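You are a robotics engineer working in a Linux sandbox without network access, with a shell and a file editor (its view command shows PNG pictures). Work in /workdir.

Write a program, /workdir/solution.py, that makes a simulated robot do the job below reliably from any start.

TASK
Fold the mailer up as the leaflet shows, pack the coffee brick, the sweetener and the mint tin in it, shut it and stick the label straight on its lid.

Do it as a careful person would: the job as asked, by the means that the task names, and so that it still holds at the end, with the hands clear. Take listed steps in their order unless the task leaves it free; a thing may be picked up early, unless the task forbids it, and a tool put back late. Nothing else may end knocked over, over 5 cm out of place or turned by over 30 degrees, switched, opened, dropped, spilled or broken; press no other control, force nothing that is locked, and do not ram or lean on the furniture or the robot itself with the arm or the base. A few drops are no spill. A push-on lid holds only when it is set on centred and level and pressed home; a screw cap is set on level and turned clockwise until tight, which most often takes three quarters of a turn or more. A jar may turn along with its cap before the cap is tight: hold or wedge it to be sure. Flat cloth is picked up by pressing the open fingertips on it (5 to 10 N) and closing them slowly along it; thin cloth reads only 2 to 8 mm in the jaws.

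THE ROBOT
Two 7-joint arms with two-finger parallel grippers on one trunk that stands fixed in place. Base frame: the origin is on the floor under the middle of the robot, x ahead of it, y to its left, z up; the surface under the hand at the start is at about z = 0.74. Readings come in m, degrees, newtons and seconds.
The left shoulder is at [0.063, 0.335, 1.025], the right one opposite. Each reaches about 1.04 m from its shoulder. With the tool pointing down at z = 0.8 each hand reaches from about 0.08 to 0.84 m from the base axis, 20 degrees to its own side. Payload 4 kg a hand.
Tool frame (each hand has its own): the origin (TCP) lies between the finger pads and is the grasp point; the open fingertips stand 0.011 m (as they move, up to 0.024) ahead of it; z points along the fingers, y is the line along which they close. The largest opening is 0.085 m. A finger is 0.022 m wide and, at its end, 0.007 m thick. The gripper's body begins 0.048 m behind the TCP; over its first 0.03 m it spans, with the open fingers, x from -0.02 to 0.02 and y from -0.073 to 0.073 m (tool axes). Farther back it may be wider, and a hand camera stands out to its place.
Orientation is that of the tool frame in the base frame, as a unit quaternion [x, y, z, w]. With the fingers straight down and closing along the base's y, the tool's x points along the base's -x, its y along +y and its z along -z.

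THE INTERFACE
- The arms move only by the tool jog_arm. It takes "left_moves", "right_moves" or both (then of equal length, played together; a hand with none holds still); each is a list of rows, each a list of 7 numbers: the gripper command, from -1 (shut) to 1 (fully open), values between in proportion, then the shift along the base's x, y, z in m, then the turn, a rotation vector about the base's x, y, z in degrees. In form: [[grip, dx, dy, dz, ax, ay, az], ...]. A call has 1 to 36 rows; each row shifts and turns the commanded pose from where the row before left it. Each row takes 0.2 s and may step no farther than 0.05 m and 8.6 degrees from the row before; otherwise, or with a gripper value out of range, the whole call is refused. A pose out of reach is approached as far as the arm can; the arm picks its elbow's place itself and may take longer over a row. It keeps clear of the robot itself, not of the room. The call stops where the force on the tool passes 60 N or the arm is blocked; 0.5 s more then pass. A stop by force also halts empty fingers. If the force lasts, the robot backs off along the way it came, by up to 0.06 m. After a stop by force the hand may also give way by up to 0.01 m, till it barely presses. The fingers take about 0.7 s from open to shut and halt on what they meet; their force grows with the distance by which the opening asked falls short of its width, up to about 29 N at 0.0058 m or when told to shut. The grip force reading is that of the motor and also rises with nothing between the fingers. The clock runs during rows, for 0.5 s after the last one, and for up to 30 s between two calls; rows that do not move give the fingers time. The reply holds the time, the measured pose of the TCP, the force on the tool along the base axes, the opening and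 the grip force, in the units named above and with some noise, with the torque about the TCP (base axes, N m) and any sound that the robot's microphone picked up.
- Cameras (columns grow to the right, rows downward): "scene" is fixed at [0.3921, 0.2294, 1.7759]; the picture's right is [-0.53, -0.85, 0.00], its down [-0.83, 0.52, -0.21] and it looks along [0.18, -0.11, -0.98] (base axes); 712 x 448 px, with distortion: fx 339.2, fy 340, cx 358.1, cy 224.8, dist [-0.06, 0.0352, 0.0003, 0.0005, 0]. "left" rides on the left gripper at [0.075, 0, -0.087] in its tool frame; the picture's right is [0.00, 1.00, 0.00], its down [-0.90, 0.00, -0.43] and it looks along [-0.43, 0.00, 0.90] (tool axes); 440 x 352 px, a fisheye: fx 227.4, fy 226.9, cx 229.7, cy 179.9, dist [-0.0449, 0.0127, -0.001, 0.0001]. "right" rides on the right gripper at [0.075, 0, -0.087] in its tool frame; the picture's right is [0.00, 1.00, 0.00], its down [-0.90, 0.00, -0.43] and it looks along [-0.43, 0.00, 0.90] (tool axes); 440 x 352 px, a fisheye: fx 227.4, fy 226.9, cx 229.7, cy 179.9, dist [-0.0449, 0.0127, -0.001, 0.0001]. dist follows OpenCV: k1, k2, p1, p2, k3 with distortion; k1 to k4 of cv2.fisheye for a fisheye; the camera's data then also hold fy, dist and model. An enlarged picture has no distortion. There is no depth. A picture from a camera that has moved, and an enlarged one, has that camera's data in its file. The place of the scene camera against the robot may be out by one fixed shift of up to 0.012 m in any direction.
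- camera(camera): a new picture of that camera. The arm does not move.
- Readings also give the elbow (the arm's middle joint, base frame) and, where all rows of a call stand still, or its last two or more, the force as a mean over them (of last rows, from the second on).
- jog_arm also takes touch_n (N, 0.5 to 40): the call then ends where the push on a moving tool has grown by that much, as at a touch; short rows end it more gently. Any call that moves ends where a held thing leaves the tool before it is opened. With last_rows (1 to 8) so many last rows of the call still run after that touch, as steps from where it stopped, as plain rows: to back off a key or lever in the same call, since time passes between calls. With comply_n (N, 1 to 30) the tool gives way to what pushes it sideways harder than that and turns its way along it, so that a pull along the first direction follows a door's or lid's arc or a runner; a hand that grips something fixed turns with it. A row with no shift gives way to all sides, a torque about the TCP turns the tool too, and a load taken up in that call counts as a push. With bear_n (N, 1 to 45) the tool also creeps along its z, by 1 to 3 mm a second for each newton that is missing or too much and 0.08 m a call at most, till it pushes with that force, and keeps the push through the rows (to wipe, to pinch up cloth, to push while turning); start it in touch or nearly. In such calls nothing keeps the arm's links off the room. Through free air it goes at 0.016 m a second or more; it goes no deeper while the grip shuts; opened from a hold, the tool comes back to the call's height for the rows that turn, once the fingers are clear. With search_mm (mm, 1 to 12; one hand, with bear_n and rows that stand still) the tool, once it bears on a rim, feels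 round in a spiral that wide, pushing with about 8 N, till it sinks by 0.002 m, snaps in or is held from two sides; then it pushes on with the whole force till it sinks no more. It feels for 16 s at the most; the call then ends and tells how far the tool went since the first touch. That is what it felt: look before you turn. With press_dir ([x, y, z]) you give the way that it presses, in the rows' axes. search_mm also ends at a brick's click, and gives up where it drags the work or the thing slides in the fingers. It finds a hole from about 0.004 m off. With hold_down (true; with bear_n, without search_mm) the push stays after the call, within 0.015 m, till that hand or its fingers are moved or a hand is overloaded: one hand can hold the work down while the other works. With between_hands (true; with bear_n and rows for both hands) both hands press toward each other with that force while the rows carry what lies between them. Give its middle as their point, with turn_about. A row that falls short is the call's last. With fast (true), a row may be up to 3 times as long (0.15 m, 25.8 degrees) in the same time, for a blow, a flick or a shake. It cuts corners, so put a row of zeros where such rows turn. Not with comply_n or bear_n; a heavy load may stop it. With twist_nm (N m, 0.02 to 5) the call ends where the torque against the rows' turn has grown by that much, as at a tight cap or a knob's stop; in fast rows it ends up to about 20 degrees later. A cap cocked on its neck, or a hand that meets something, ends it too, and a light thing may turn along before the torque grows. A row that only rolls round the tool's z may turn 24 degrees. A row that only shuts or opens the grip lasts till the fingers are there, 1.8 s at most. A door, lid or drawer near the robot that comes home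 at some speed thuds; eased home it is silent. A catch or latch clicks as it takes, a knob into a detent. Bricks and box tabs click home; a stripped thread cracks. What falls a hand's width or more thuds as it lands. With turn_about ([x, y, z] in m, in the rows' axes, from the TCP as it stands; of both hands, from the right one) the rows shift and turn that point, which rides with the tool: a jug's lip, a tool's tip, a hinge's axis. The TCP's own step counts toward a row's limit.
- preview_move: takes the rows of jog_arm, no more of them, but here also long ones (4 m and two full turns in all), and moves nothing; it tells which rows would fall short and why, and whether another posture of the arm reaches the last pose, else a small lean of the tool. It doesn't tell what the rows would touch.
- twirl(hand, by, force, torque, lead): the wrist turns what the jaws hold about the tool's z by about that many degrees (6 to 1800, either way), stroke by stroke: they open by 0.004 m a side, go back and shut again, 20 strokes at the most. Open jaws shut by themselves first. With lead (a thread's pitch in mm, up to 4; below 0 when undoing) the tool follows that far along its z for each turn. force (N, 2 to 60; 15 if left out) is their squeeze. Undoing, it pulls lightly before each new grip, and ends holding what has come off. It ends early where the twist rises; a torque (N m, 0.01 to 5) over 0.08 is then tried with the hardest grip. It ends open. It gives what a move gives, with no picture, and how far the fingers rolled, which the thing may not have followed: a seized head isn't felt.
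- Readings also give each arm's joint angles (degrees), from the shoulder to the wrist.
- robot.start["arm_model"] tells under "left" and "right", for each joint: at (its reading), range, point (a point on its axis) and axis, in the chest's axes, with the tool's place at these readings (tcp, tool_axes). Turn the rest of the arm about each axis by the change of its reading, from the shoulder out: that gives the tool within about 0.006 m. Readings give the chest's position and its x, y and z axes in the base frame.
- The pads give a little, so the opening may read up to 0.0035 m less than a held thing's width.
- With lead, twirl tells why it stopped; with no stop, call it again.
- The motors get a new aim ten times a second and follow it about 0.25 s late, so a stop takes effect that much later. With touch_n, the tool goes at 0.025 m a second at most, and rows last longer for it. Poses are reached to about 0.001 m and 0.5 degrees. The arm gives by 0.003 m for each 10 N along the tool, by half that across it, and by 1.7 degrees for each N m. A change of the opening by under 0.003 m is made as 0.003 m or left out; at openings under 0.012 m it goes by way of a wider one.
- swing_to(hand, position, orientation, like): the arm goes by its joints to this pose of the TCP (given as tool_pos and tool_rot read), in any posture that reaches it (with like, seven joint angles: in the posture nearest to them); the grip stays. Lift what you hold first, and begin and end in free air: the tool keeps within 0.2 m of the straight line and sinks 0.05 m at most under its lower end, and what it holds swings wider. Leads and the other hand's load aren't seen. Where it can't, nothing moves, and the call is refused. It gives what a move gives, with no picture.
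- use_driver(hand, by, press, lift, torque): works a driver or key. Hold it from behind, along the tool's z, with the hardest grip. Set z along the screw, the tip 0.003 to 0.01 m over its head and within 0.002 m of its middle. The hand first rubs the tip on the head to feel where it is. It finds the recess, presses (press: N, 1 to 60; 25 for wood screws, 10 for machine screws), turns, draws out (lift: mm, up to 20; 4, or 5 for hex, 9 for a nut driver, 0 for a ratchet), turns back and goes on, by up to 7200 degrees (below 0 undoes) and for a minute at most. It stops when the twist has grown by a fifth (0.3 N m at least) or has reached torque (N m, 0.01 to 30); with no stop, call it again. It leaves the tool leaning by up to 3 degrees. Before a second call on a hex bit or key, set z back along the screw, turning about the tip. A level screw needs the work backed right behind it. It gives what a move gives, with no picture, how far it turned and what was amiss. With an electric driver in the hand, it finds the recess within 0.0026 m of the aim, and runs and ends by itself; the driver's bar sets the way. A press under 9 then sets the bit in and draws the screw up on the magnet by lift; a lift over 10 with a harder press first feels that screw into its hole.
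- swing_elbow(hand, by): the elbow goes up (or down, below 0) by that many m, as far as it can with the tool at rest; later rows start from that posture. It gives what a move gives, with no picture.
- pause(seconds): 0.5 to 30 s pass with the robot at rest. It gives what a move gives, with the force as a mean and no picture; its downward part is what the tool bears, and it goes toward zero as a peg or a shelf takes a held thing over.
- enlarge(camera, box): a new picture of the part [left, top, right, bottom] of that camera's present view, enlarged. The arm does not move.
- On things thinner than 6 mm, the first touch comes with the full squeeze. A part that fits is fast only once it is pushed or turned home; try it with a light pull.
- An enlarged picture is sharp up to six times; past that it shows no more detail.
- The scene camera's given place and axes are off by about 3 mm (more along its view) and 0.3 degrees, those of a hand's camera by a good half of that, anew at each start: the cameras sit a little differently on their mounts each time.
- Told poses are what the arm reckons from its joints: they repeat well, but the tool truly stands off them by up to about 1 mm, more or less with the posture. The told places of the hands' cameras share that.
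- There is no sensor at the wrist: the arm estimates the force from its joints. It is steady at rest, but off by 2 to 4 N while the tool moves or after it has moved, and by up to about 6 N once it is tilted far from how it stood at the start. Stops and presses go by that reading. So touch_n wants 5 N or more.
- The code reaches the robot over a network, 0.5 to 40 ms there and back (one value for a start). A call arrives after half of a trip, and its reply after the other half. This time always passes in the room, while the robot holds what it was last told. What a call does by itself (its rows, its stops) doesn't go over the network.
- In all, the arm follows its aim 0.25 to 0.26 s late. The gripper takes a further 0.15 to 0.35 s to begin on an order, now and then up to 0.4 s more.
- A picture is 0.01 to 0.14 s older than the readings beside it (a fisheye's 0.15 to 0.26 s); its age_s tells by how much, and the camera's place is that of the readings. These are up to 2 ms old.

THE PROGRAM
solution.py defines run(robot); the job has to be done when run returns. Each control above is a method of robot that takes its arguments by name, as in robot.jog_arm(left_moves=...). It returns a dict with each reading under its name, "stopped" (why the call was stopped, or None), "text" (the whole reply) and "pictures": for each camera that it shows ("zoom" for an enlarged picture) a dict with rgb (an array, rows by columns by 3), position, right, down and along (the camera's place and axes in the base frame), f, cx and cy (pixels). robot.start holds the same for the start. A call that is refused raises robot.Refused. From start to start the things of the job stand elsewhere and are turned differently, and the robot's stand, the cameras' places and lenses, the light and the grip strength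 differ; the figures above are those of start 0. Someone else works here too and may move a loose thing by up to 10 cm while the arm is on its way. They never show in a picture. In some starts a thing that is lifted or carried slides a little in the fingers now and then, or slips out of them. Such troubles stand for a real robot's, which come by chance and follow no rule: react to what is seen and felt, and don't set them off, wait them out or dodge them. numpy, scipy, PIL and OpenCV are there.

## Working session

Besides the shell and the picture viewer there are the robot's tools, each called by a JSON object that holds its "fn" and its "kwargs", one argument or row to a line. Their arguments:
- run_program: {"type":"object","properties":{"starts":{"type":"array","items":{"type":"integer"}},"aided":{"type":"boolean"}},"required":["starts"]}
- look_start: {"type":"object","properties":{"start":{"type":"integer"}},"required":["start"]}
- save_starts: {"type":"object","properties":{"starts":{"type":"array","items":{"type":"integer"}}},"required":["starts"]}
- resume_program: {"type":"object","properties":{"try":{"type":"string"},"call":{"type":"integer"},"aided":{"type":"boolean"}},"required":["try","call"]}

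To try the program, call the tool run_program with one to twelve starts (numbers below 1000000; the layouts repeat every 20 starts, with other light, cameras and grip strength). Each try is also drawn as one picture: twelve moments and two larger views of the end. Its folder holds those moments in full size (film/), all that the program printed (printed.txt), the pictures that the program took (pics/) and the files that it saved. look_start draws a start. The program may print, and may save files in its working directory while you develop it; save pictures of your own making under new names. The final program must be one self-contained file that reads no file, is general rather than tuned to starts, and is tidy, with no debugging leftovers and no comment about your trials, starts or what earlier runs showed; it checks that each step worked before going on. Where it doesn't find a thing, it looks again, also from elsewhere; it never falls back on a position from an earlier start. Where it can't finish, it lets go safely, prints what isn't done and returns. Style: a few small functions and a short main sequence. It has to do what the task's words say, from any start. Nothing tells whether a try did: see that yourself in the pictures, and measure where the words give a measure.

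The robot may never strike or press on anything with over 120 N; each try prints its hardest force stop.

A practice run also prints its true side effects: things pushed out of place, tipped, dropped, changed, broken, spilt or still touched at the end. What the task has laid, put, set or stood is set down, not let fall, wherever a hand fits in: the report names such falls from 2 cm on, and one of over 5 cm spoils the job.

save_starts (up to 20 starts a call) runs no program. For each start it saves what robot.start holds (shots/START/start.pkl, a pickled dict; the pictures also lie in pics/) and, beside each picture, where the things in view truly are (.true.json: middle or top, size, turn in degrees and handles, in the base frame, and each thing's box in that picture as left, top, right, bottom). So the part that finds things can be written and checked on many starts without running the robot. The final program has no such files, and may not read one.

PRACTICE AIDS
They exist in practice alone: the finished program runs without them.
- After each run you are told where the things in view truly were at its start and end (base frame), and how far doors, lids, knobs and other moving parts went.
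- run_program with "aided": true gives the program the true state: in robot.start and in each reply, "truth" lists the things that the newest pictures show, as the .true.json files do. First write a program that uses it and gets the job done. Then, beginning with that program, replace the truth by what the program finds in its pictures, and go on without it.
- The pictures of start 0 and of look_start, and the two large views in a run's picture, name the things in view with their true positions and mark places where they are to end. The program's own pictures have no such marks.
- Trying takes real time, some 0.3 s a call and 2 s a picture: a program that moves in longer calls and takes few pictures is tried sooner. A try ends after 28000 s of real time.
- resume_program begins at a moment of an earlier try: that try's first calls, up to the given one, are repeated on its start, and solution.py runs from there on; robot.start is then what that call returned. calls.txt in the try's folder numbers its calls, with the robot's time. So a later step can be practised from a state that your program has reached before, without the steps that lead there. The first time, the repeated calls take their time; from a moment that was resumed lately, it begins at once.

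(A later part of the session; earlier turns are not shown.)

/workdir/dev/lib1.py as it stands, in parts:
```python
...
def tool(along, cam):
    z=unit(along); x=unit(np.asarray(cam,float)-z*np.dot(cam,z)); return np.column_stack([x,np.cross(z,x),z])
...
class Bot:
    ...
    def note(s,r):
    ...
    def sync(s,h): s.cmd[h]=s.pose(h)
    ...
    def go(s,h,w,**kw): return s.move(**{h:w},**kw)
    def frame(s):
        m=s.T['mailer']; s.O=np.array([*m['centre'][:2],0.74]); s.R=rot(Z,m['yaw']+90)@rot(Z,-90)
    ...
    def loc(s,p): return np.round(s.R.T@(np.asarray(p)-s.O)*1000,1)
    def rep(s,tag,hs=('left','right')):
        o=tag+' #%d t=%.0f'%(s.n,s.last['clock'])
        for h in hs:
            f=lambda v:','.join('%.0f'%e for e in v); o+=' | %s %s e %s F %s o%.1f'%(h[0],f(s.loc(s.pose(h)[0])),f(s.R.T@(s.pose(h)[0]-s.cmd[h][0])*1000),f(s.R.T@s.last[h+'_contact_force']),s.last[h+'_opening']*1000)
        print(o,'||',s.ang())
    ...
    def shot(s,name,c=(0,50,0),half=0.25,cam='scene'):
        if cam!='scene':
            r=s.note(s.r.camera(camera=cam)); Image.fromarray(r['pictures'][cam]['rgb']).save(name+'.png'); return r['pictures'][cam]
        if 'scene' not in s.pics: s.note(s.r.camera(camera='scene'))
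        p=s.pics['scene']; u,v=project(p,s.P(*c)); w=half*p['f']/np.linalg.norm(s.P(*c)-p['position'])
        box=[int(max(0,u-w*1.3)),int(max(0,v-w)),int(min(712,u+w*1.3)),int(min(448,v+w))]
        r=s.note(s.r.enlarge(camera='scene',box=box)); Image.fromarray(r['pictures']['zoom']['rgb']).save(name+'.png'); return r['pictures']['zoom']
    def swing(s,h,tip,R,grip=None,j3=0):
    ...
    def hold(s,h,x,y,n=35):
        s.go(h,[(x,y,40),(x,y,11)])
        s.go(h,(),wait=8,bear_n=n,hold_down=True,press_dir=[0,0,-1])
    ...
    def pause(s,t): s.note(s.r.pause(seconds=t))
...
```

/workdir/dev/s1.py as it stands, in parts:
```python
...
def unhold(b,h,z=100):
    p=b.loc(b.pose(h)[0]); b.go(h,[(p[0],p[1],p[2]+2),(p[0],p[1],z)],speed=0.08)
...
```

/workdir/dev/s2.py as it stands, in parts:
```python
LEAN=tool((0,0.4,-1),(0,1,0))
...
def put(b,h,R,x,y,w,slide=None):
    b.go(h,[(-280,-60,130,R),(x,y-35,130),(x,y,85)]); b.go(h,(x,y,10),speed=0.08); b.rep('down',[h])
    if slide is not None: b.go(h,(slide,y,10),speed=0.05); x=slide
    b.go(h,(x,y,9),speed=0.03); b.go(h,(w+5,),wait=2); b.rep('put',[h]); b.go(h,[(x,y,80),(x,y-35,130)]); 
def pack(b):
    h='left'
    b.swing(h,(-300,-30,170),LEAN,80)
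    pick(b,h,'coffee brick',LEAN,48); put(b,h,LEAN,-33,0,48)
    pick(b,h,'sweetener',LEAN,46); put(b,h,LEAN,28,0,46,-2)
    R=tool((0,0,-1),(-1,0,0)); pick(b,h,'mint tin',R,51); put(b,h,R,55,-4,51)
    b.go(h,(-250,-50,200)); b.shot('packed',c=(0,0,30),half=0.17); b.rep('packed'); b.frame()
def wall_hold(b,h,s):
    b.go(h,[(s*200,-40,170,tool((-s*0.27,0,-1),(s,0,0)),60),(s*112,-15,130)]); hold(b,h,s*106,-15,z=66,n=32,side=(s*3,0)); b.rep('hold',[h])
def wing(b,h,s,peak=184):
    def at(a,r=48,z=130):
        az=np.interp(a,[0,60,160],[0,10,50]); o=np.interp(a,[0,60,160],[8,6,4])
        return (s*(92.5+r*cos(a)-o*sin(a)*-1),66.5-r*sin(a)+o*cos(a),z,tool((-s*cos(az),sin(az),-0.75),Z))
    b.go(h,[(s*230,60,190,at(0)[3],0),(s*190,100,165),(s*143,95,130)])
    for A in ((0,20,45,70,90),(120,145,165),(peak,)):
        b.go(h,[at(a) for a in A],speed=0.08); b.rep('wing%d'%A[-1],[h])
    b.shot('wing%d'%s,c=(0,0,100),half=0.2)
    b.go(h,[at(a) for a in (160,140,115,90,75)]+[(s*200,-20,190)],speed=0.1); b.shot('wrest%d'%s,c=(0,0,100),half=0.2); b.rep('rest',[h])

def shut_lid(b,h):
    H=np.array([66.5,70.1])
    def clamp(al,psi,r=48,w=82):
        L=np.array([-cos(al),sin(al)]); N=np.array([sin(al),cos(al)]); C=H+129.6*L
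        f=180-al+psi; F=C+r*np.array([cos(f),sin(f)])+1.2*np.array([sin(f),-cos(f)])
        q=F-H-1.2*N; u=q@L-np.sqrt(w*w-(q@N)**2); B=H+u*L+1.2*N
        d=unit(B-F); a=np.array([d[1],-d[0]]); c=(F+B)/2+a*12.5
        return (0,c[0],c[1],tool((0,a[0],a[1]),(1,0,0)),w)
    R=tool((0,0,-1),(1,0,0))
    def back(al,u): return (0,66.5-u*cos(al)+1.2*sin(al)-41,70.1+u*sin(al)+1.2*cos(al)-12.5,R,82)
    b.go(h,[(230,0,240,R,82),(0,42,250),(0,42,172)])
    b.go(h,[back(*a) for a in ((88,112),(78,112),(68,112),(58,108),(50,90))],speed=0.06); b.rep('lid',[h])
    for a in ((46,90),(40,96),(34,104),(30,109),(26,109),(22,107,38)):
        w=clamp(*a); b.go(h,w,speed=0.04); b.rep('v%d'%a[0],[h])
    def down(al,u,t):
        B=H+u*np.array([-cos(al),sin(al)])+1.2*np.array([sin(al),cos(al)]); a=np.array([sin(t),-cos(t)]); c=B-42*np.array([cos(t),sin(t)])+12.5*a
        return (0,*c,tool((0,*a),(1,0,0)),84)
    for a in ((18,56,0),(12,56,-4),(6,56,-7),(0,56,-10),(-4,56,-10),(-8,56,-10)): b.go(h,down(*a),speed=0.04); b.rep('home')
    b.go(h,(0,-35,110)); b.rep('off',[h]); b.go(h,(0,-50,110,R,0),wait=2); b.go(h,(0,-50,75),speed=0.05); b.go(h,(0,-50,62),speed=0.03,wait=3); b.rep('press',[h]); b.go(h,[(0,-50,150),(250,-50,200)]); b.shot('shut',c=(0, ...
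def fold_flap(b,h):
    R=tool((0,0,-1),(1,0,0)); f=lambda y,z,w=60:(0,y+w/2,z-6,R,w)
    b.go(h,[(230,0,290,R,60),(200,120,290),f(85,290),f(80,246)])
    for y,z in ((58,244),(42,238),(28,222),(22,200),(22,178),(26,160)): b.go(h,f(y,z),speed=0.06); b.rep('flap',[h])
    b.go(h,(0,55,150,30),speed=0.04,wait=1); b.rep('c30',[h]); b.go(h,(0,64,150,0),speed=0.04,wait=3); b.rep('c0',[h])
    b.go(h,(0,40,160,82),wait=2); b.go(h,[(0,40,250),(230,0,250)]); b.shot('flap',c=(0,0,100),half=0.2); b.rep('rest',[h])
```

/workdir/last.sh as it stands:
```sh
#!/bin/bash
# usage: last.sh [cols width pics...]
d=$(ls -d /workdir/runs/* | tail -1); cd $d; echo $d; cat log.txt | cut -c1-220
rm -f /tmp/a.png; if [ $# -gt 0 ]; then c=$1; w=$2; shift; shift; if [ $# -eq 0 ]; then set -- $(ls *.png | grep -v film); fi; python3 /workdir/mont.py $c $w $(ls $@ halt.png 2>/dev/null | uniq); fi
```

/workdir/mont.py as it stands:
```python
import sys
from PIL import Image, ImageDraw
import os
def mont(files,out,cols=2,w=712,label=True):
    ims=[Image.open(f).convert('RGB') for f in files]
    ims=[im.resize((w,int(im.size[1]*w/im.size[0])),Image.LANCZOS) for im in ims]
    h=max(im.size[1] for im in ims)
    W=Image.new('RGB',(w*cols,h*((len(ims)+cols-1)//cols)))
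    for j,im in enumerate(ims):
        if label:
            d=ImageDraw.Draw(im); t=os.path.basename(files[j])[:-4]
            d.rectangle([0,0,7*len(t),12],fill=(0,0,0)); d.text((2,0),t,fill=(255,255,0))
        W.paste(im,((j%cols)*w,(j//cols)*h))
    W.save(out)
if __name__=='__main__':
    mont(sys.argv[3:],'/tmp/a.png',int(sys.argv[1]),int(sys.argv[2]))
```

{"fn": "resume_program", "kwargs": {
  "try": "046_start2",
  "call": 334,
  "aided": true
}}

```text
start 2: the program ran to its end; ended at 712 s after 22 calls; force stops 0; side effects: parcel lid is still touched; parcel flap is still touched; picture: runs/047_start2/film.png
truly, at the start (base frame, m): mailer middle [0.445, -0.063, 0.741], turned -80.0 degrees; coffee brick middle [0.381, 0.233, 0.751], turned -73.0 degrees; mailer inside top [0.449, -0.063, 0.743], turned -80.0 degrees; sweetener middle [0.478, 0.256, 0.75], turned 18.0 degrees; mint tin middle [0.58, 0.189, 0.75], turned -108.0 degrees; label middle [0.611, -0.319, 0.815], turned -100.0 degrees; mailer right outer wall middle [0.469, -0.199, 0.741], turned to 0.0 degrees (shut 90.0, open 0.0); mailer right wall top middle [0.476, -0.236, 0.741], turned to 0.0 degrees (shut 90.0, open 0.0); mailer right back ear middle [0.566, -0.174, 0.741], turned to 0.0 degrees (shut 90.0, open 0.0); mailer right inner wall middle [0.483, -0.273, 0.741], turned to 0.0 degrees (shut 90.0, open 0.0); mailer right front ear middle [0.37, -0.209, 0.741], turned to -0.0 degrees (shut 90.0, open 0.0); label feeder middle [0.646, -0.325, 0.777], turned -100.0 degrees; mailer left back ear middle [0.52, 0.082, 0.741], turned to 0.0 degrees (shut 90.0, open 0.0); mailer left inner wall middle [0.407, 0.146, 0.741], turned to 0.0 degrees (shut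 90.0, open 0.0); mailer back wall middle [0.544, -0.045, 0.741], turned to -0.0 degrees (shut 90.0, open 0.0); mailer left lid wing middle [0.622, 0.089, 0.741], turned to 0.0 degrees (shut 90.0, open 0.0)
truly, at the end (base frame, m): mailer middle [0.485, -0.005, 0.741], turned -96.0 degrees; coffee brick middle [0.493, 0.062, 0.754], turned -9.0 degrees; mailer inside top [0.489, -0.005, 0.743], turned -96.0 degrees; sweetener middle [0.484, -0.004, 0.753], turned -6.0 degrees; mint tin middle [0.472, -0.058, 0.753], turned -115.0 degrees; label middle [0.611, -0.319, 0.815], turned -100.0 degrees; mailer left wall top middle [0.495, 0.095, 0.811], turned to 85.5 degrees (shut 90.0, open 0.0); mailer left lid wing middle [0.504, 0.086, 0.855], turned to 90.4 degrees (shut 90.0, open 0.0); mailer tuck flap middle [0.458, -0.002, 0.909], turned to 87.0 degrees (shut 90.0, open 0.0); mailer lid middle [0.518, -0.008, 0.867], turned to 29.4 degrees (shut 90.0, open 0.0); mailer left outer wall middle [0.495, 0.098, 0.776], turned to 89.6 degrees (shut 90.0, open 0.0); mailer right lid wing middle [0.486, -0.096, 0.855], turned to 93.6 degrees (shut 90.0, open 0.0); mailer front wall middle [0.419, 0.002, 0.776], turned to 90.1 degrees (shut 90.0, open 0.0); mailer right wall top middle [0.475, -0.104, 0.811], turned to 88.7 degrees (shut 90.0, open 0.0); mailer back wall middle [0.551, -0.011, 0.776], turned to 90.7 degrees (shut 90.0, open 0.0); mailer right inner wall middle [0.475, -0.101, 0.777], turned to 90.7 degrees (shut 90.0, open 0.0)
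truly, parts that move: mailer right outer wall turns from 90 (shut) to 0 (open) degrees: 0 at the start, 0 to 90.3 on the way, 89.6 at the end; mailer right wall top turns from 90 (shut) to 0 (open) degrees: 0 at the start, 0 to 91.1 on the way, 88.7 at the end; mailer right back ear turns from 90 (shut) to 0 (open) degrees: 0 at the start, 0 to 0 on the way, 0 at the end; mailer right inner wall turns from 90 (shut) to 0 (open) degrees: 0 at the start, 0 to 90.7 on the way, 90.7 at the end; mailer right front ear turns from 90 (shut) to 0 (open) degrees: -0 at the start, -0 to -0 on the way, -0 at the end; mailer left back ear turns from 90 (shut) to 0 (open) degrees: 0 at the start, 0 to 0 on the way, 0 at the end; mailer left inner wall turns from 90 (shut) to 0 (open) degrees: 0 at the start, 0 to 93.9 on the way, 93.9 at the end; mailer back wall turns from 90 (shut) to 0 (open) degrees: -0 at the start, -0 to 91.1 on the way, 90.7 at the end
```

```bash
cd /workdir; ./last.sh 3 520
```

```text
/workdir/runs/047_start2
   swing left [-5.5, 23.4, -15.5, 102.9, -11.3, 53.9, -87.1]
hold #10 t=693 | l -104,-15,64 e 1,4,17 F -2,-2,32 o64.4 || [0. 0.] -95.0 0 fw=90 llw=90 lid=-1 rlw=94 tf=94
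lid #12 t=702 | r -2,-26,137 e -2,6,9 F 1,5,11 o85.2 || [ 1.2 -1.9] -96.0 0 fw=90 llw=90 lid=30 rlw=94 tf=59
v46 #13 t=703 | r -2,-14,134 e -2,7,22 F 5,-3,32 o86.8 || [ 1.2 -1.9] -96.0 0 fw=90 llw=90 lid=24 rlw=94 tf=67
v40 #14 t=705 | r -2,-9,119 e -2,11,20 F 4,5,26 o86.8 || [ 1.2 -1.9] -96.0 0 fw=90 llw=90 lid=25 rlw=94 tf=82
v34 #15 t=706 | r -2,-10,110 e -2,7,23 F 7,-3,35 o86.4 || [ 1.2 -1.9] -96.0 0 fw=90 llw=90 lid=30 rlw=94 tf=87
v30 #16 t=707 | r -2,-8,104 e -2,6,25 F 9,-6,34 o86.4 || [ 1.2 -1.9] -96.0 0 fw=90 llw=90 lid=39 rlw=94 tf=87
v26 #17 t=707 | r -2,-8,98 e -2,6,25 F 10,-8,37 o86.4 || [ 1.2 -1.9] -96.0 0 fw=90 llw=90 lid=44 rlw=94 tf=87
v22 #18 t=708 | r -3,-7,101 e -3,9,28 F 10,-6,40 o86.8 || [ 1.2 -1.9] -96.0 0 fw=90 llw=90 lid=43 rlw=94 tf=87
home #19 t=709 | l -104,-15,64 e 0,4,16 F -2,-2,30 o64.0 | r -3,-13,107 e -3,16,31 F 11,3,41 o87.2 || [ 1.2 -1.9] -96.0 0 fw=90 llw=90 lid=32 rlw=94 tf=86
home #20 t=710 | l -105,-14,64 e -0,5,17 F -2,0,31 o62.4 | r -3,-12,109 e -3,19,35 F 11,2,45 o87.6 || [ 1.2 -1.9] -96.0 0 fw=90 llw=90 lid=31 rlw=94 tf=86
   STOP stopped in row 1 (right hand): the arm was blocked; the commanded pose is now the measured
HALT #21 t=712 | l -106,-10,67 e -1,9,19 F -0,2,5 o60.0 | r -3,-11,111 e 0,0,0 F 3,-2,3 o86.0 || [ 1.3 -2.9] -96.0 0 fw=90 llw=90 lid=29 rlw=94 tf=87
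```

View /tmp/a.png

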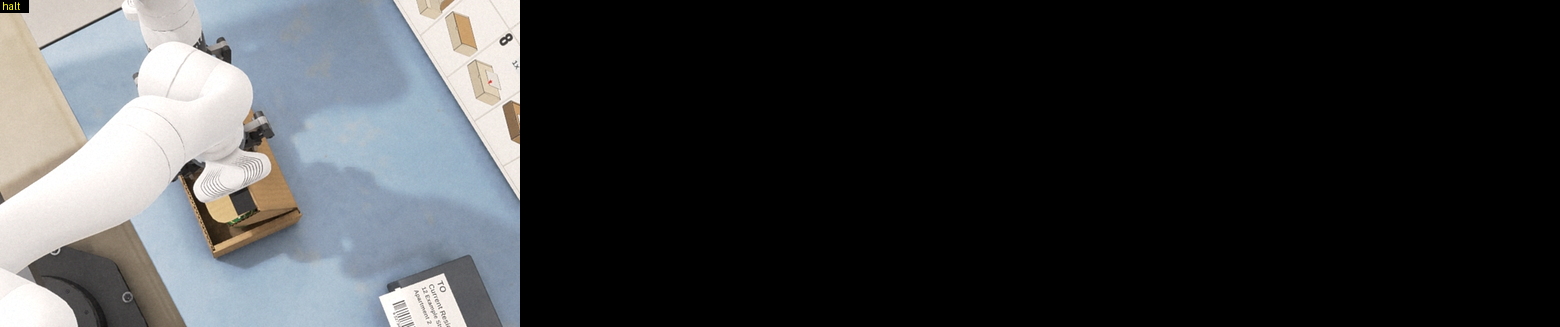

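```bash
cd /workdir; python3 - <<'EOF'
s=open('/workdir/dev/s2.py').read()
s=s.replace("b.go(h,[back(*a) for a in ((88,112),(78,112),(68,112),(58,108),(50,90))],speed=0.06); b.rep('lid',[h])","b.rep('straddle')\n    for a in ((88,112),(78,112),(68,112),(58,108),(50,90)): b.go(h,back(*a),speed=0.06); b.rep('lid'); b.shot('r%d'%a[0],cam='right'); b.shot('l%d'%a[0],cam='left')\n    return")
open('/workdir/dev/s2.py','w').write(s)
EOF
cat > dev/e4.py <<'EOF'
def main(b):
    b.only=('lid','tf','llw','rlw')
    b.note(b.r.camera(camera='scene')); b.frame()
    shut_lid(b,'right')
EOF
cat dev/lib1.py dev/s1.py dev/s2.py dev/e4.py > solution.py
```

```text
(no output)
```

{"fn": "resume_program", "kwargs": {
  "try": "047_start2",
  "call": 344,
  "aided": true
}}

```text
start 2: the program ran to its end; ended at 707 s after 17 calls; force stops 0; side effects: parcel lid is still touched; parcel flap is still touched; parcel left side is still touched; parcel left roll is still touched; picture: runs/048_start2/film.png
truly, at the start (base frame, m): mailer middle [0.445, -0.063, 0.741], turned -80.0 degrees; coffee brick middle [0.381, 0.233, 0.751], turned -73.0 degrees; mailer inside top [0.449, -0.063, 0.743], turned -80.0 degrees; sweetener middle [0.478, 0.256, 0.75], turned 18.0 degrees; mint tin middle [0.58, 0.189, 0.75], turned -108.0 degrees; label middle [0.611, -0.319, 0.815], turned -100.0 degrees; mailer right outer wall middle [0.469, -0.199, 0.741], turned to 0.0 degrees (shut 90.0, open 0.0); mailer right wall top middle [0.476, -0.236, 0.741], turned to 0.0 degrees (shut 90.0, open 0.0); mailer right back ear middle [0.566, -0.174, 0.741], turned to 0.0 degrees (shut 90.0, open 0.0); mailer right inner wall middle [0.483, -0.273, 0.741], turned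 to 0.0 degrees (shut 90.0, open 0.0); mailer right front ear middle [0.37, -0.209, 0.741], turned to -0.0 degrees (shut 90.0, open 0.0); label feeder middle [0.646, -0.325, 0.777], turned -100.0 degrees; mailer left back ear middle [0.52, 0.082, 0.741], turned to 0.0 degrees (shut 90.0, open 0.0); mailer left inner wall middle [0.407, 0.146, 0.741], turned to 0.0 degrees (shut 90.0, open 0.0); mailer back wall middle [0.544, -0.045, 0.741], turned to -0.0 degrees (shut 90.0, open 0.0); mailer left lid wing middle [0.622, 0.089, 0.741], turned to 0.0 degrees (shut 90.0, open 0.0)
truly, at the end (base frame, m): mailer middle [0.486, -0.005, 0.741], turned -96.0 degrees; sweetener middle [0.485, -0.004, 0.753], turned -6.0 degrees; mint tin middle [0.473, -0.059, 0.753], turned -115.0 degrees; label middle [0.611, -0.319, 0.815], turned -100.0 degrees; mailer tuck flap middle [0.454, -0.002, 0.921], turned to 59.0 degrees (shut 90.0, open 0.0); mailer left wall top middle [0.496, 0.094, 0.811], turned to 85.7 degrees (shut 90.0, open 0.0); mailer left lid wing middle [0.504, 0.085, 0.854], turned to 90.4 degrees (shut 90.0, open 0.0); mailer left outer wall middle [0.497, 0.098, 0.776], turned to 89.6 degrees (shut 90.0, open 0.0); mailer lid middle [0.518, -0.008, 0.866], turned to 29.9 degrees (shut 90.0, open 0.0); mailer right lid wing middle [0.486, -0.096, 0.854], turned to 93.6 degrees (shut 90.0, open 0.0); mailer front wall middle [0.42, 0.001, 0.776], turned to 90.1 degrees (shut 90.0, open 0.0); mailer right wall top middle [0.476, -0.105, 0.811], turned to 89.4 degrees (shut 90.0, open 0.0); mailer right inner wall middle [0.477, -0.101, 0.777], turned to 90.0 degrees (shut 90.0, open 0.0); mailer right front ear middle [0.44, -0.101, 0.775], turned to 89.6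 degrees (shut 90.0, open 0.0); mailer right outer wall middle [0.476, -0.108, 0.776], turned to 89.6 degrees (shut 90.0, open 0.0); label feeder middle [0.646, -0.325, 0.777], turned -100.0 degrees
truly, parts that move: mailer right outer wall turns from 90 (shut) to 0 (open) degrees: 0 at the start, 0 to 90.3 on the way, 89.6 at the end; mailer right wall top turns from 90 (shut) to 0 (open) degrees: 0 at the start, 0 to 89.8 on the way, 89.4 at the end; mailer right back ear turns from 90 (shut) to 0 (open) degrees: 0 at the start, 0 to 0 on the way, 0 at the end; mailer right inner wall turns from 90 (shut) to 0 (open) degrees: 0 at the start, 0 to 90 on the way, 90 at the end; mailer right front ear turns from 90 (shut) to 0 (open) degrees: -0 at the start, -0 to 89.6 on the way, 89.6 at the end; mailer left back ear turns from 90 (shut) to 0 (open) degrees: 0 at the start, 0 to 0 on the way, 0 at the end; mailer left inner wall turns from 90 (shut) to 0 (open) degrees: 0 at the start, 0 to 93.7 on the way, 93.7 at the end; mailer back wall turns from 90 (shut) to 0 (open) degrees: -0 at the start, -0 to 91.1 on the way, 91.1 at the end
```

```bash
cd /workdir; ./last.sh 4 400 l88.png l78.png l68.png l50.png r88.png r78.png r68.png r50.png
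```

```text
/workdir/runs/048_start2
straddle #2 t=699 | l -104,-15,64 e 0,0,-0 F -2,-2,32 o64.4 | r -0,41,172 e -1,-1,-0 F 1,0,-0 o82.4 || [1.  0.1] -95.0 0 llw=90 lid=-1 rlw=94 tf=94
lid #3 t=700 | l -104,-15,64 e 0,0,-0 F -2,-2,32 o64.4 | r 0,23,169 e 0,0,-1 F 0,-1,-0 o82.4 || [1.  0.1] -95.0 0 llw=90 lid=3 rlw=94 tf=94
lid #6 t=702 | l -103,-16,64 e 1,-1,-0 F -1,-6,31 o65.2 | r 1,7,167 e 1,3,-1 F 0,7,-1 o83.6 || [ 1.2 -1.9] -96.0 0 llw=90 lid=8 rlw=94 tf=92
lid #9 t=703 | l -104,-16,64 e -0,-1,-0 F -3,-6,32 o64.8 | r 1,-11,162 e 1,4,0 F 0,7,0 o83.6 || [ 1.2 -1.9] -96.0 0 llw=90 lid=17 rlw=94 tf=76
lid #12 t=705 | l -104,-16,64 e -0,-1,-1 F -3,-6,31 o65.2 | r 1,-26,155 e 1,5,5 F 2,6,8 o84.8 || [ 1.2 -1.9] -96.0 0 llw=90 lid=25 rlw=94 tf=63
lid #15 t=707 | l -104,-16,63 e -0,-1,-1 F -2,-5,30 o65.6 | r -1,-26,136 e -1,6,8 F 0,6,12 o85.2 || [ 1.2 -1.9] -96.0 0 llw=90 lid=30 rlw=94 tf=59
```

View /tmp/a.png

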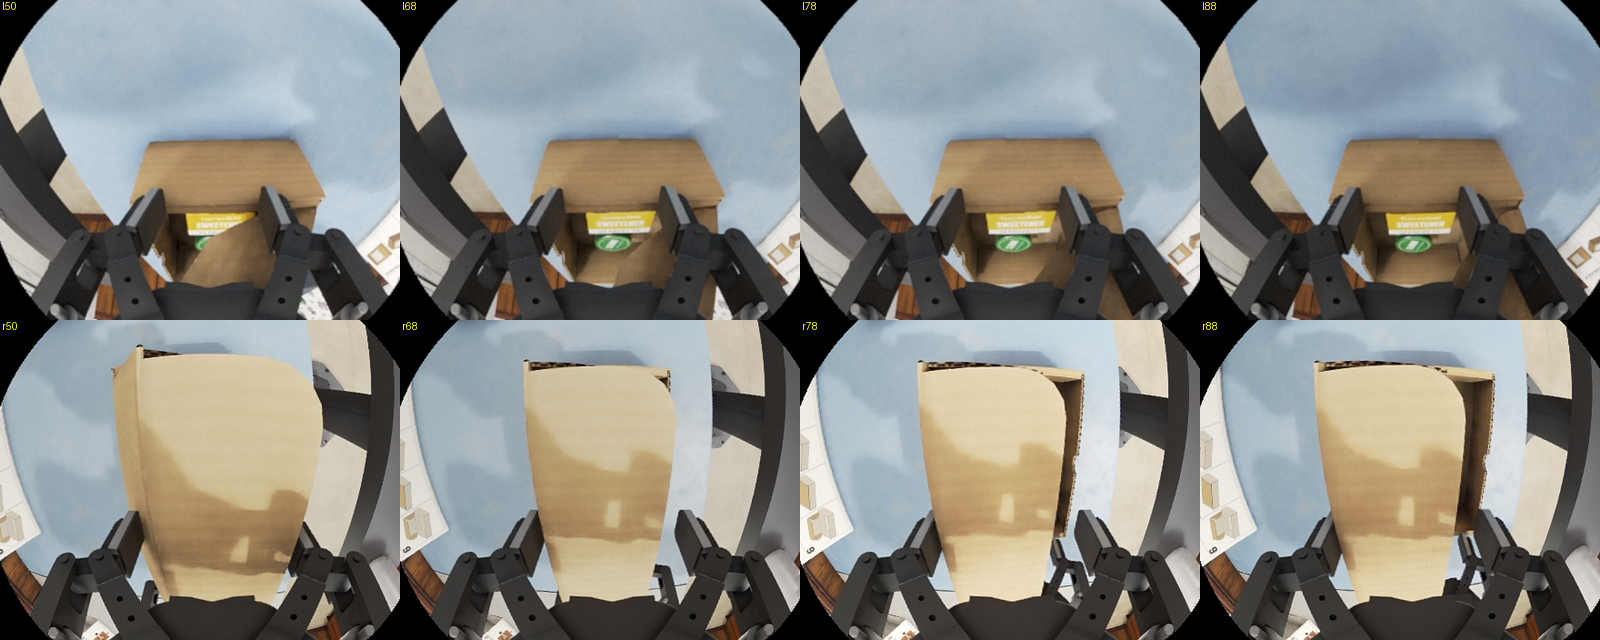

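```bash
cd /workdir; python3 - <<'EOF'
s=open('/workdir/dev/s2.py').read()
i=s.index("b.rep('straddle')"); j=s.index("    for a in ((46,90)")
s=s[:i]+"b.go(h,[back(*a) for a in ((88,112),(78,112),(68,112),(58,108),(50,90))],speed=0.06); b.rep('lid')\n"+s[j:]
s=s.replace("tool((-s*0.27,0,-1),(s,0,0)),60),(s*112,-15,130)]); hold(b,h,s*106,-15,z=66,n=32,side=(s*3,0))","tool((-s*0.62,0,-1),(s,0,0)),60),(s*112,-15,130)]); hold(b,h,s*104,-15,z=62,n=32,side=(s*8,0))")
open('/workdir/dev/s2.py','w').write(s)
EOF
cat > dev/e4.py <<'EOF'
def main(b):
    b.only=('lid','tf','llw','rlw')
    b.note(b.r.camera(camera='scene')); b.frame()
    unhold(b,'right',130); b.sync('right'); b.go('right',(230,-30,200)); b.frame()
    b.swing('left',(-200,-40,170),tool((0.62,0,-1),(-1,0,0)),60)
    wall_hold(b,'left',-1)
    shut_lid(b,'right')
    unhold(b,'left',130); b.sync('left'); b.go('left',(-230,-30,200)); b.pause(10); b.shot('end',c=(0,0,80),half=0.15); b.rep('end')
    t=b.T['label']; p=b.loc(t['centre']); b.shot('label',c=p,half=0.1)
    b.swing('right',p+(0,-130,60),tool((0,1,-0.6),Z),60); b.shot('l1',cam='right')
    b.swing('right',p+(-130,-40,60),tool((1,0,-0.6),Z),60); b.shot('l2',cam='right')
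EOF
cat dev/lib1.py dev/s1.py dev/s2.py dev/e4.py > solution.py
```

```text
(no output)
```

{"fn": "resume_program", "kwargs": {
  "try": "046_start2",
  "call": 334,
  "aided": true
}}

```text
start 2: the program ran to its end; ended at 718 s after 29 calls; force stops 1, the hardest at 67 N; side effects: parcel lid is still touched; parcel left side is still touched; parcel left roll is still touched; picture: runs/049_start2/film.png
truly, at the start (base frame, m): mailer middle [0.445, -0.063, 0.741], turned -80.0 degrees; coffee brick middle [0.381, 0.233, 0.751], turned -73.0 degrees; mailer inside top [0.449, -0.063, 0.743], turned -80.0 degrees; sweetener middle [0.478, 0.256, 0.75], turned 18.0 degrees; mint tin middle [0.58, 0.189, 0.75], turned -108.0 degrees; label middle [0.611, -0.319, 0.815], turned -100.0 degrees; mailer right outer wall middle [0.469, -0.199, 0.741], turned to 0.0 degrees (shut 90.0, open 0.0); mailer right wall top middle [0.476, -0.236, 0.741], turned to 0.0 degrees (shut 90.0, open 0.0); mailer right back ear middle [0.566, -0.174, 0.741], turned to 0.0 degrees (shut 90.0, open 0.0); mailer right inner wall middle [0.483, -0.273, 0.741], turned to 0.0 degrees (shut 90.0, open 0.0); mailer right front ear middle [0.37, -0.209, 0.741], turned to -0.0 degrees (shut 90.0, open 0.0); label feeder middle [0.646, -0.325, 0.777], turned -100.0 degrees; mailer left back ear middle [0.52, 0.082, 0.741], turned to 0.0 degrees (shut 90.0, open 0.0); mailer left inner wall middle [0.407, 0.146, 0.741], turned to 0.0 degrees (shut 90.0, open 0.0); mailer back wall middle [0.544, -0.045, 0.741], turned to -0.0 degrees (shut 90.0, open 0.0); mailer left lid wing middle [0.622, 0.089, 0.741], turned to 0.0 degrees (shut 90.0, open 0.0)
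truly, at the end (base frame, m): mailer middle [0.488, -0.006, 0.741], turned -95.0 degrees; coffee brick middle [0.495, 0.061, 0.754], turned -8.0 degrees; mailer inside top [0.492, -0.006, 0.743], turned -95.0 degrees; sweetener middle [0.487, -0.005, 0.753], turned -5.0 degrees; mint tin middle [0.476, -0.059, 0.753], turned -114.0 degrees; label middle [0.611, -0.319, 0.815], turned -100.0 degrees; mailer left wall top middle [0.496, 0.093, 0.811], turned to 85.3 degrees (shut 90.0, open 0.0); mailer left lid wing middle [0.491, 0.086, 0.801], turned to 90.4 degrees (shut 90.0, open 0.0); mailer left outer wall middle [0.496, 0.097, 0.776], turned to 90.4 degrees (shut 90.0, open 0.0); mailer tuck flap middle [0.418, 0.0, 0.811], turned to 84.4 degrees (shut 90.0, open 0.0); mailer lid middle [0.491, -0.006, 0.826], turned to 76.0 degrees (shut 90.0, open 0.0); mailer front wall middle [0.422, 0.0, 0.776], turned to 90.2 degrees (shut 90.0, open 0.0); mailer right lid wing middle [0.476, -0.095, 0.801], turned to 93.6 degrees (shut 90.0, open 0.0); mailer right wall top middle [0.48, -0.105, 0.811], turned to 89.2 degrees (shut 90.0, open 0.0); mailer right inner wall middle [0.48, -0.102, 0.777], turned to 90.2 degrees (shut 90.0, open 0.0); mailer right outer wall middle [0.48, -0.109, 0.776], turned to 89.6 degrees (shut 90.0, open 0.0)
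truly, parts that move: mailer right outer wall turns from 90 (shut) to 0 (open) degrees: 0 at the start, 0 to 90.3 on the way, 89.6 at the end; mailer right wall top turns from 90 (shut) to 0 (open) degrees: 0 at the start, 0 to 89.8 on the way, 89.2 at the end; mailer right back ear turns from 90 (shut) to 0 (open) degrees: 0 at the start, 0 to 0 on the way, 0 at the end; mailer right inner wall turns from 90 (shut) to 0 (open) degrees: 0 at the start, 0 to 90.2 on the way, 90.2 at the end; mailer right front ear turns from 90 (shut) to 0 (open) degrees: -0 at the start, -0 to -0 on the way, -0 at the end; mailer left back ear turns from 90 (shut) to 0 (open) degrees: 0 at the start, 0 to 0 on the way, 0 at the end; mailer left inner wall turns from 90 (shut) to 0 (open) degrees: 0 at the start, 0 to 94.1 on the way, 94.1 at the end; mailer back wall turns from 90 (shut) to 0 (open) degrees: -0 at the start, -0 to 91.1 on the way, 91.1 at the end
```

```bash
cd /workdir; ./last.sh 3 520
```

```text
/workdir/runs/049_start2
   swing left [-22.8, 28.8, -23.6, 104.6, -25.4, 55.2, -67.7]
hold #10 t=692 | l -103,-15,63 e -3,4,15 F -6,0,32 o64.8 || [0. 0.] -95.0 0 llw=90 lid=-1 rlw=94 tf=94
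lid #12 t=701 | l -103,-15,63 e -3,4,15 F -5,0,32 o64.8 | r -1,-31,128 e -1,-0,1 F -1,1,3 o82.8 || [1.  0.1] -95.0 0 llw=90 lid=38 rlw=94 tf=93
v46 #13 t=702 | r -0,-20,115 e -0,0,3 F 0,1,4 o83.2 || [1.  0.1] -95.0 0 llw=90 lid=40 rlw=94 tf=93
v40 #14 t=703 | r -1,-20,102 e -1,-0,2 F 0,1,6 o83.2 || [1.  0.1] -95.0 0 llw=90 lid=47 rlw=94 tf=97
v34 #15 t=704 | r -1,-17,89 e -1,-0,3 F 1,-0,6 o83.6 || [1.  0.1] -95.0 0 llw=90 lid=53 rlw=94 tf=105
v30 #16 t=705 | r -1,-15,82 e -1,-1,3 F 1,-0,7 o84.4 || [1.  0.1] -95.0 0 llw=90 lid=58 rlw=94 tf=109
v26 #17 t=705 | r -1,-15,75 e -1,-1,2 F -1,-1,4 o84.0 || [1.  0.1] -95.0 0 llw=90 lid=62 rlw=94 tf=109
v22 #18 t=707 | r -1,-16,75 e -1,0,2 F 1,0,5 o84.0 || [1.  0.1] -95.0 0 llw=90 lid=64 rlw=94 tf=109
home #19 t=708 | l -102,-15,63 e -2,5,15 F -5,1,31 o64.8 | r -0,-27,78 e -1,1,2 F -1,3,2 o82.8 || [1.  0.1] -95.0 0 llw=90 lid=69 rlw=94 tf=104
home #20 t=708 | l -102,-15,63 e -2,5,15 F -5,1,31 o64.8 | r -1,-31,76 e -1,0,2 F -1,2,4 o82.4 || [1.  0.1] -95.0 0 llw=90 lid=75 rlw=94 tf=101
home #21 t=709 | l -102,-15,63 e -2,5,15 F -5,0,31 o64.8 | r -1,-29,76 e -1,3,6 F 0,4,9 o84.0 || [1.  0.1] -95.0 0 llw=90 lid=75 rlw=94 tf=101
home #22 t=711 | l -102,-15,63 e -2,5,15 F -5,1,31 o64.8 | r -1,-27,75 e -1,6,8 F 0,5,13 o86.4 || [1.  0.1] -95.0 0 llw=90 lid=75 rlw=94 tf=101
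home #23 t=711 | l -102,-15,63 e -2,5,15 F -5,1,31 o64.8 | r -0,-25,73 e -0,8,11 F 1,7,16 o85.6 || [1.  0.1] -95.0 0 llw=90 lid=75 rlw=94 tf=101
home #24 t=712 | l -102,-15,63 e -2,5,15 F -5,1,31 o64.8 | r -1,-24,72 e -1,9,14 F 3,5,22 o85.6 || [1.  0.1] -95.0 0 llw=90 lid=76 rlw=94 tf=101
off #25 t=714 | r 0,-35,110 e 0,-0,1 F -0,-0,0 o84.0 || [1.  0.1] -95.0 0 llw=90 lid=51 rlw=94 tf=94
   STOP stopped in row 3 (right hand): the force on the tool passed its limit at 67 N (the reading
HALT #28 t=718 | l -104,-13,64 e -4,7,16 F -1,1,6 o60.0 | r -0,-50,101 e 0,0,0 F 2,-2,7 o0.0 || [2.  0.2] -95.0 0 llw=90 lid=76 rlw=94 tf=84
```

View /tmp/a.png

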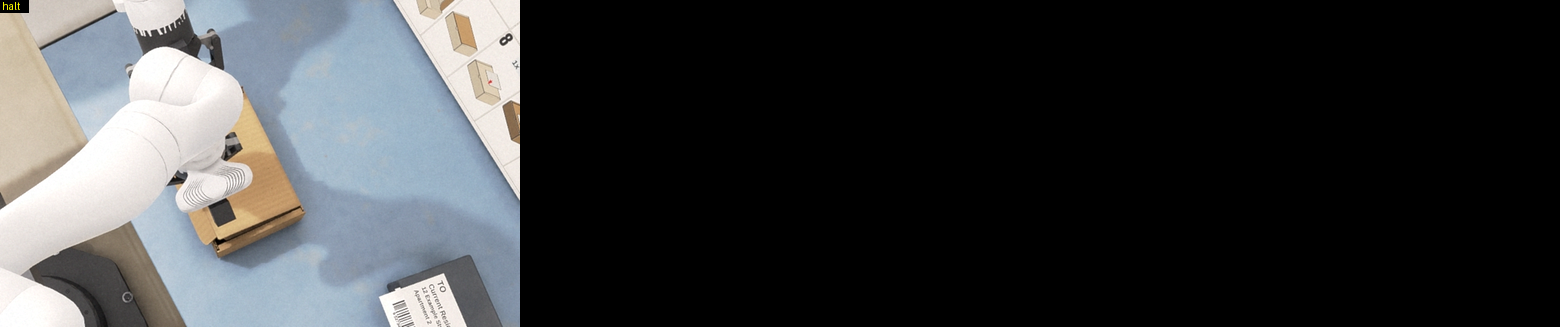

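```bash
cd /workdir; python3 - <<'EOF'
s=open('/workdir/dev/s2.py').read()
s=s.replace("put(b,h,LEAN,-33,0,48)","put(b,h,LEAN,-34,2,48)").replace("put(b,h,LEAN,28,0,46,-2)","put(b,h,LEAN,32,2,46,11)").replace("put(b,h,R,55,-4,51)","put(b,h,R,65,-4,51,47)")
s=s.replace("b.go(h,(0,40,160,82),wait=2); b.go(h,[(0,40,250),(230,0,250)])","b.go(h,(0,50,152,50),wait=2); b.go(h,[f(24,165),f(18,185),f(18,215),f(18,240),(230,0,250)],speed=0.1)")
s=s.replace("for y,z in ((58,244),(42,238),(28,222),(22,200),(22,178),(26,160)): b.go(h,f(y,z),speed=0.06); b.rep('flap',[h])","b.go(h,[f(y,z) for y,z in ((58,244),(42,238),(28,222),(20,200),(20,178),(26,160))],speed=0.06); b.rep('flap',[h])")
s=s.replace("for A in ((0,20,45,70,90),(120,145,165),(peak,)):","for A in ((0,20,45,70,90,120,145,165,peak),):").replace("    b.shot('wing%d'%s,c=(0,0,100),half=0.2)\n","").replace(" b.shot('wrest%d'%s,c=(0,0,100),half=0.2);","")
s=s.replace("w=clamp(*a); b.go(h,w,speed=0.04); b.rep('v%d'%a[0],[h])","b.go(h,clamp(*a),speed=0.04)").replace("b.go(h,down(*a),speed=0.04); b.rep('home')","b.go(h,down(*a),speed=0.04); b.rep('home',[h])")
s=s.replace("b.go(h,(0,-50,110,R,0),wait=2);","assert b.T['mailer lid']['now']>80; b.go(h,(0,-50,110,R,0),wait=2);")
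open('/workdir/dev/s2.py','w').write(s)
EOF
cat > dev/e4.py <<'EOF'
def main(b):
    b.only=('lid','tf','llw','rlw')
    b.note(b.r.camera(camera='scene')); b.frame()
    b.go('right',(250,-60,200))
    pack(b)
    wall_hold(b,'left',-1)
    fold_flap(b,'right')
    b.swing('right',(230,0,200),tool((-1,0,-0.75),Z),0)
    wing(b,'right',1)
    unhold(b,'left',130); b.sync('left'); b.go('left',(-230,-30,200)); b.frame()
    b.swing('right',(200,-40,170),tool((-0.62,0,-1),(1,0,0)),60)
    wall_hold(b,'right',1)
    b.swing('left',(-230,0,200),tool((1,0,-0.75),Z),0)
    wing(b,'left',-1)
    unhold(b,'right',130); b.sync('right'); b.go('right',(230,-30,200)); b.frame()
    b.swing('left',(-200,-40,170),tool((0.62,0,-1),(-1,0,0)),60)
    wall_hold(b,'left',-1)
    shut_lid(b,'right')
    unhold(b,'left',130); b.sync('left'); b.go('left',(-230,-30,200)); b.pause(10); b.shot('end',c=(0,0,80),half=0.15); b.rep('end')
    t=b.T['label']; p=b.loc(t['centre']); b.shot('label',c=p,half=0.1)
    b.swing('right',p+(0,-130,60),tool((0,1,-0.6),Z),60); b.shot('l1',cam='right')
    b.swing('right',p+(-130,-40,60),tool((1,0,-0.6),Z),60); b.shot('l2',cam='right')
EOF
cat dev/lib1.py dev/s1.py dev/s2.py dev/e4.py > solution.py
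```

```text
(no output)
```

{"fn": "resume_program", "kwargs": {
  "try": "045_start2",
  "call": 259,
  "aided": true
}}

```text
start 2: the program crashed; ended at 745 s after 104 calls; force stops 0; side effects: none; picture: runs/050_start2/film.png
truly, at the start (base frame, m): mailer middle [0.445, -0.063, 0.741], turned -80.0 degrees; coffee brick middle [0.381, 0.233, 0.751], turned -73.0 degrees; mailer inside top [0.449, -0.063, 0.743], turned -80.0 degrees; sweetener middle [0.478, 0.256, 0.75], turned 18.0 degrees; mint tin middle [0.58, 0.189, 0.75], turned -108.0 degrees; label middle [0.611, -0.319, 0.815], turned -100.0 degrees; mailer right outer wall middle [0.469, -0.199, 0.741], turned to 0.0 degrees (shut 90.0, open 0.0); mailer right wall top middle [0.476, -0.236, 0.741], turned to 0.0 degrees (shut 90.0, open 0.0); mailer right back ear middle [0.566, -0.174, 0.741], turned to 0.0 degrees (shut 90.0, open 0.0); mailer right inner wall middle [0.483, -0.273, 0.741], turned to 0.0 degrees (shut 90.0, open 0.0); mailer right front ear middle [0.37, -0.209, 0.741], turned to -0.0 degrees (shut 90.0, open 0.0); label feeder middle [0.646, -0.325, 0.777], turned -100.0 degrees; mailer left back ear middle [0.52, 0.082, 0.741], turned to 0.0 degrees (shut 90.0, open 0.0); mailer left inner wall middle [0.407, 0.146, 0.741], turned to 0.0 degrees (shut 90.0, open 0.0); mailer back wall middle [0.544, -0.045, 0.741], turned to -0.0 degrees (shut 90.0, open 0.0); mailer left lid wing middle [0.622, 0.089, 0.741], turned to 0.0 degrees (shut 90.0, open 0.0)
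truly, at the end (base frame, m): mailer middle [0.497, -0.001, 0.741], turned -90.0 degrees; coffee brick middle [0.499, 0.051, 0.754], turned -2.0 degrees; mailer inside top [0.501, -0.001, 0.743], turned -90.0 degrees; sweetener middle [0.502, -0.001, 0.753], turned -5.0 degrees; mint tin middle [0.493, -0.049, 0.753], turned -108.0 degrees; label middle [0.611, -0.319, 0.815], turned -100.0 degrees; mailer left wall top middle [0.497, 0.099, 0.811], turned to 85.7 degrees (shut 90.0, open 0.0); mailer right wall top middle [0.497, -0.102, 0.81], turned to 90.4 degrees (shut 90.0, open 0.0); mailer left lid wing middle [0.492, 0.091, 0.8], turned to 88.9 degrees (shut 90.0, open 0.0); mailer right lid wing middle [0.492, -0.094, 0.8], turned to 88.9 degrees (shut 90.0, open 0.0); mailer left outer wall middle [0.497, 0.102, 0.776], turned to 89.6 degrees (shut 90.0, open 0.0); mailer left inner wall middle [0.497, 0.095, 0.777], turned to 93.7 degrees (shut 90.0, open 0.0); mailer right front ear middle [0.46, -0.101, 0.775], turned to 89.6 degrees (shut 90.0, open 0.0); mailer right outer wall middle [0.497, -0.105, 0.776], turned to 89.6 degrees (shut 90.0, open 0.0); mailer right inner wall middle [0.497, -0.098, 0.776], turned to 89.0 degrees (shut 90.0, open 0.0); mailer right back ear middle [0.533, -0.101, 0.774], turned to 89.6 degrees (shut 90.0, open 0.0)
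truly, parts that move: mailer right outer wall turns from 90 (shut) to 0 (open) degrees: 0 at the start, 0 to 90.4 on the way, 89.6 at the end; mailer right wall top turns from 90 (shut) to 0 (open) degrees: 0 at the start, 0 to 91.2 on the way, 90.4 at the end; mailer right back ear turns from 90 (shut) to 0 (open) degrees: 0 at the start, 0 to 90.8 on the way, 89.6 at the end; mailer right inner wall turns from 90 (shut) to 0 (open) degrees: 0 at the start, 0 to 89 on the way, 89 at the end; mailer right front ear turns from 90 (shut) to 0 (open) degrees: -0 at the start, -0 to 90.1 on the way, 89.6 at the end; mailer left back ear turns from 90 (shut) to 0 (open) degrees: 0 at the start, 0 to 0 on the way, 0 at the end; mailer left inner wall turns from 90 (shut) to 0 (open) degrees: 0 at the start, 0 to 93.7 on the way, 93.7 at the end; mailer back wall turns from 90 (shut) to 0 (open) degrees: -0 at the start, -0 to 91.1 on the way, 91 at the end
Traceback (most recent call last):
  File "solution.py", line 130, in run
    try: main(Bot(robot))
         ~~~~^^^^^^^^^^^^
  File "solution.py", line 320, in main
    b.swing('right',p+(0,-130,60),tool((0,1,-0.6),Z),60); b.shot('l1',cam='right')
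    ~~~~~~~^^^^^^^^^^^^^^^^^^^^^^^^^^^^^^^^^^^^^^^^^^^^^
  File "solution.py", line 118, in swing
    r=s.note(s.r.swing_to(hand=h,position=list(map(float,t)),orientation=list(map(float,Rot.from_matrix(R).as_quat())),like=[float(j1),40,j3,85,0,55,float(j7)]))
             ~~~~~~~~~~~~^^^^^^^^^^^^^^^^^^^^^^^^^^^^^^^^^^^^^^^^^^^^^^^^^^^^^^^^^^^^^^^^^^^^^^^^^^^^^^^^^^^^^^^^^^^^^^^^^^^^^^^^^^^^^^^^^^^^^^^^^^^^^^^^^^^^^^^
Refused: it found no way there; nothing moved
```

```bash
cd /workdir; ./last.sh 3 520 | grep -v -e grip -e lifted -e swing -e '^down'
```

```text
/workdir/runs/050_start2
put #12 t=540 | l -35,2,9 e -1,0,-0 F -1,0,0 o53.2 || [-1.  0.] -90.0 0 lid=-1
put #22 t=558 | l 11,3,8 e 0,1,-1 F -0,0,-1 o51.2 || [-1.  0.] -90.0 0 
put #32 t=580 | l 47,-4,9 e -0,0,-0 F 1,1,-1 o56.4 || [-1.  0.] -90.0 0 lid=-1 rlw=-0
packed #35 t=585 | l -250,-50,200 e -0,0,1 F -0,-0,-1 o56.4 | r 251,-60,200 e 1,-0,-0 F -1,-0,1 o60.4 || [-1. -1.] -90.0 0 llw=1 rlw=-0
hold #40 t=592 | l -102,-15,64 e -3,4,17 F -7,-0,33 o63.6 || [0. 0.] -90.0 0 llw=1 lid=-1 rlw=-0 tf=22
flap #42 t=600 | r 0,54,154 e 0,-2,0 F -1,-1,3 o61.2 || [0. 1.] -90.0 0 llw=-1 lid=4 rlw=-0 tf=137
c30 #43 t=601 | r 0,53,149 e 0,-2,-1 F 1,-2,2 o30.4 || [0. 1.] -90.0 0 llw=-1 lid=-1 rlw=-0 tf=151
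c0 #44 t=602 | r 1,64,149 e 1,-0,-1 F -1,-0,0 o10.0 || [1. 1.] -90.0 0 llw=-1 lid=-0 rlw=-0 tf=172
rest #47 t=608 | r 231,-1,250 e 1,-1,-0 F -0,-1,-1 o60.0 || [ 1. -0.] -90.0 0 llw=-1 lid=-1 rlw=-0 tf=90
wing184 #51 t=629 | r 44,64,130 e 0,-1,0 F 1,-2,2 o0.0 || [ 2. -0.] -91.0 0 llw=-1 lid=-8 rlw=172 tf=90
rest #52 t=632 | r 200,-20,190 e -0,-1,0 F -1,2,2 o0.0 || [ 2. -0.] -91.0 0 llw=-1 lid=-1 rlw=89 tf=90
   STOP stopped in row 4 (left hand): the held thing left the tool; the commanded pose is now the 
hold #62 t=656 | r 103,-14,63 e 3,3,15 F 8,-2,34 o64.4 || [0. 0.] -90.0 0 lid=-1 rlw=89 tf=90
wing184 #66 t=674 | l -44,65,131 e 0,-1,1 F -2,-1,0 o0.0 || [-2.  0.] -90.0 0 llw=172 lid=-8 rlw=89 tf=90
rest #67 t=678 | l -200,-20,190 e -0,0,0 F 1,2,2 o0.0 || [-2.  0.] -90.0 0 llw=89 lid=-1 rlw=89
   STOP stopped in row 5 (right hand): the held thing left the tool; the commanded pose is now the
hold #77 t=701 | l -103,-16,64 e -3,4,15 F -7,-1,32 o64.0 || [0. 0.] -90.0 0 llw=89 lid=-1 rlw=89 tf=90
lid #79 t=707 | l -103,-15,64 e -3,4,15 F -6,-1,32 o64.0 | r 0,-32,128 e 0,-0,1 F -1,0,4 o83.2 || [0. 0.] -90.0 0 llw=89 lid=38 rlw=89 tf=89
home #86 t=715 | r -0,-28,78 e -0,0,2 F 0,0,4 o82.4 || [ 1. -0.] -90.0 0 llw=89 lid=70 rlw=89 tf=104
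home #87 t=716 | r -0,-31,75 e -0,-0,1 F 1,0,4 o82.0 || [ 1. -0.] -90.0 0 llw=89 lid=76 rlw=89 tf=101
home #88 t=717 | r -0,-32,72 e -0,0,2 F 0,0,5 o82.4 || [ 1. -0.] -90.0 0 llw=89 lid=82 rlw=89 tf=98
home #89 t=718 | r -0,-32,69 e -0,1,3 F -1,2,7 o82.8 || [ 1. -0.] -90.0 0 llw=89 lid=87 rlw=89 tf=96
home #90 t=718 | r -0,-32,66 e -0,1,3 F -1,2,6 o82.8 || [ 1. -0.] -90.0 0 llw=89 lid=91 rlw=89 tf=92
home #91 t=719 | r -0,-30,63 e -0,3,5 F 1,3,10 o84.0 || [ 1. -0.] -90.0 0 llw=89 lid=91 rlw=89 tf=92
off #92 t=720 | r 0,-36,110 e 0,-1,0 F -0,-0,-0 o84.4 || [ 1. -0.] -90.0 0 llw=89 lid=90 rlw=89 tf=91
press #95 t=725 | r 0,-51,68 e 0,-1,6 F 2,-3,13 o0.0 || [ 1. -0.] -90.0 0 llw=89 lid=91 rlw=89 tf=89
shut #97 t=729 | r 250,-50,201 e 0,0,1 F -1,-0,-1 o0.0 || [ 1. -0.] -90.0 0 llw=89 lid=76 rlw=89 tf=100
   STOP stopped in row 4 (left hand): the held thing left the tool; the commanded pose is now the 
end #102 t=744 | l -230,-30,200 e 0,-0,0 F -0,2,1 o58.8 | r 250,-49,200 e 0,1,0 F -0,-0,0 o0.0 || [ 1. -0.] -90.0 0 llw=89 rlw=89
```

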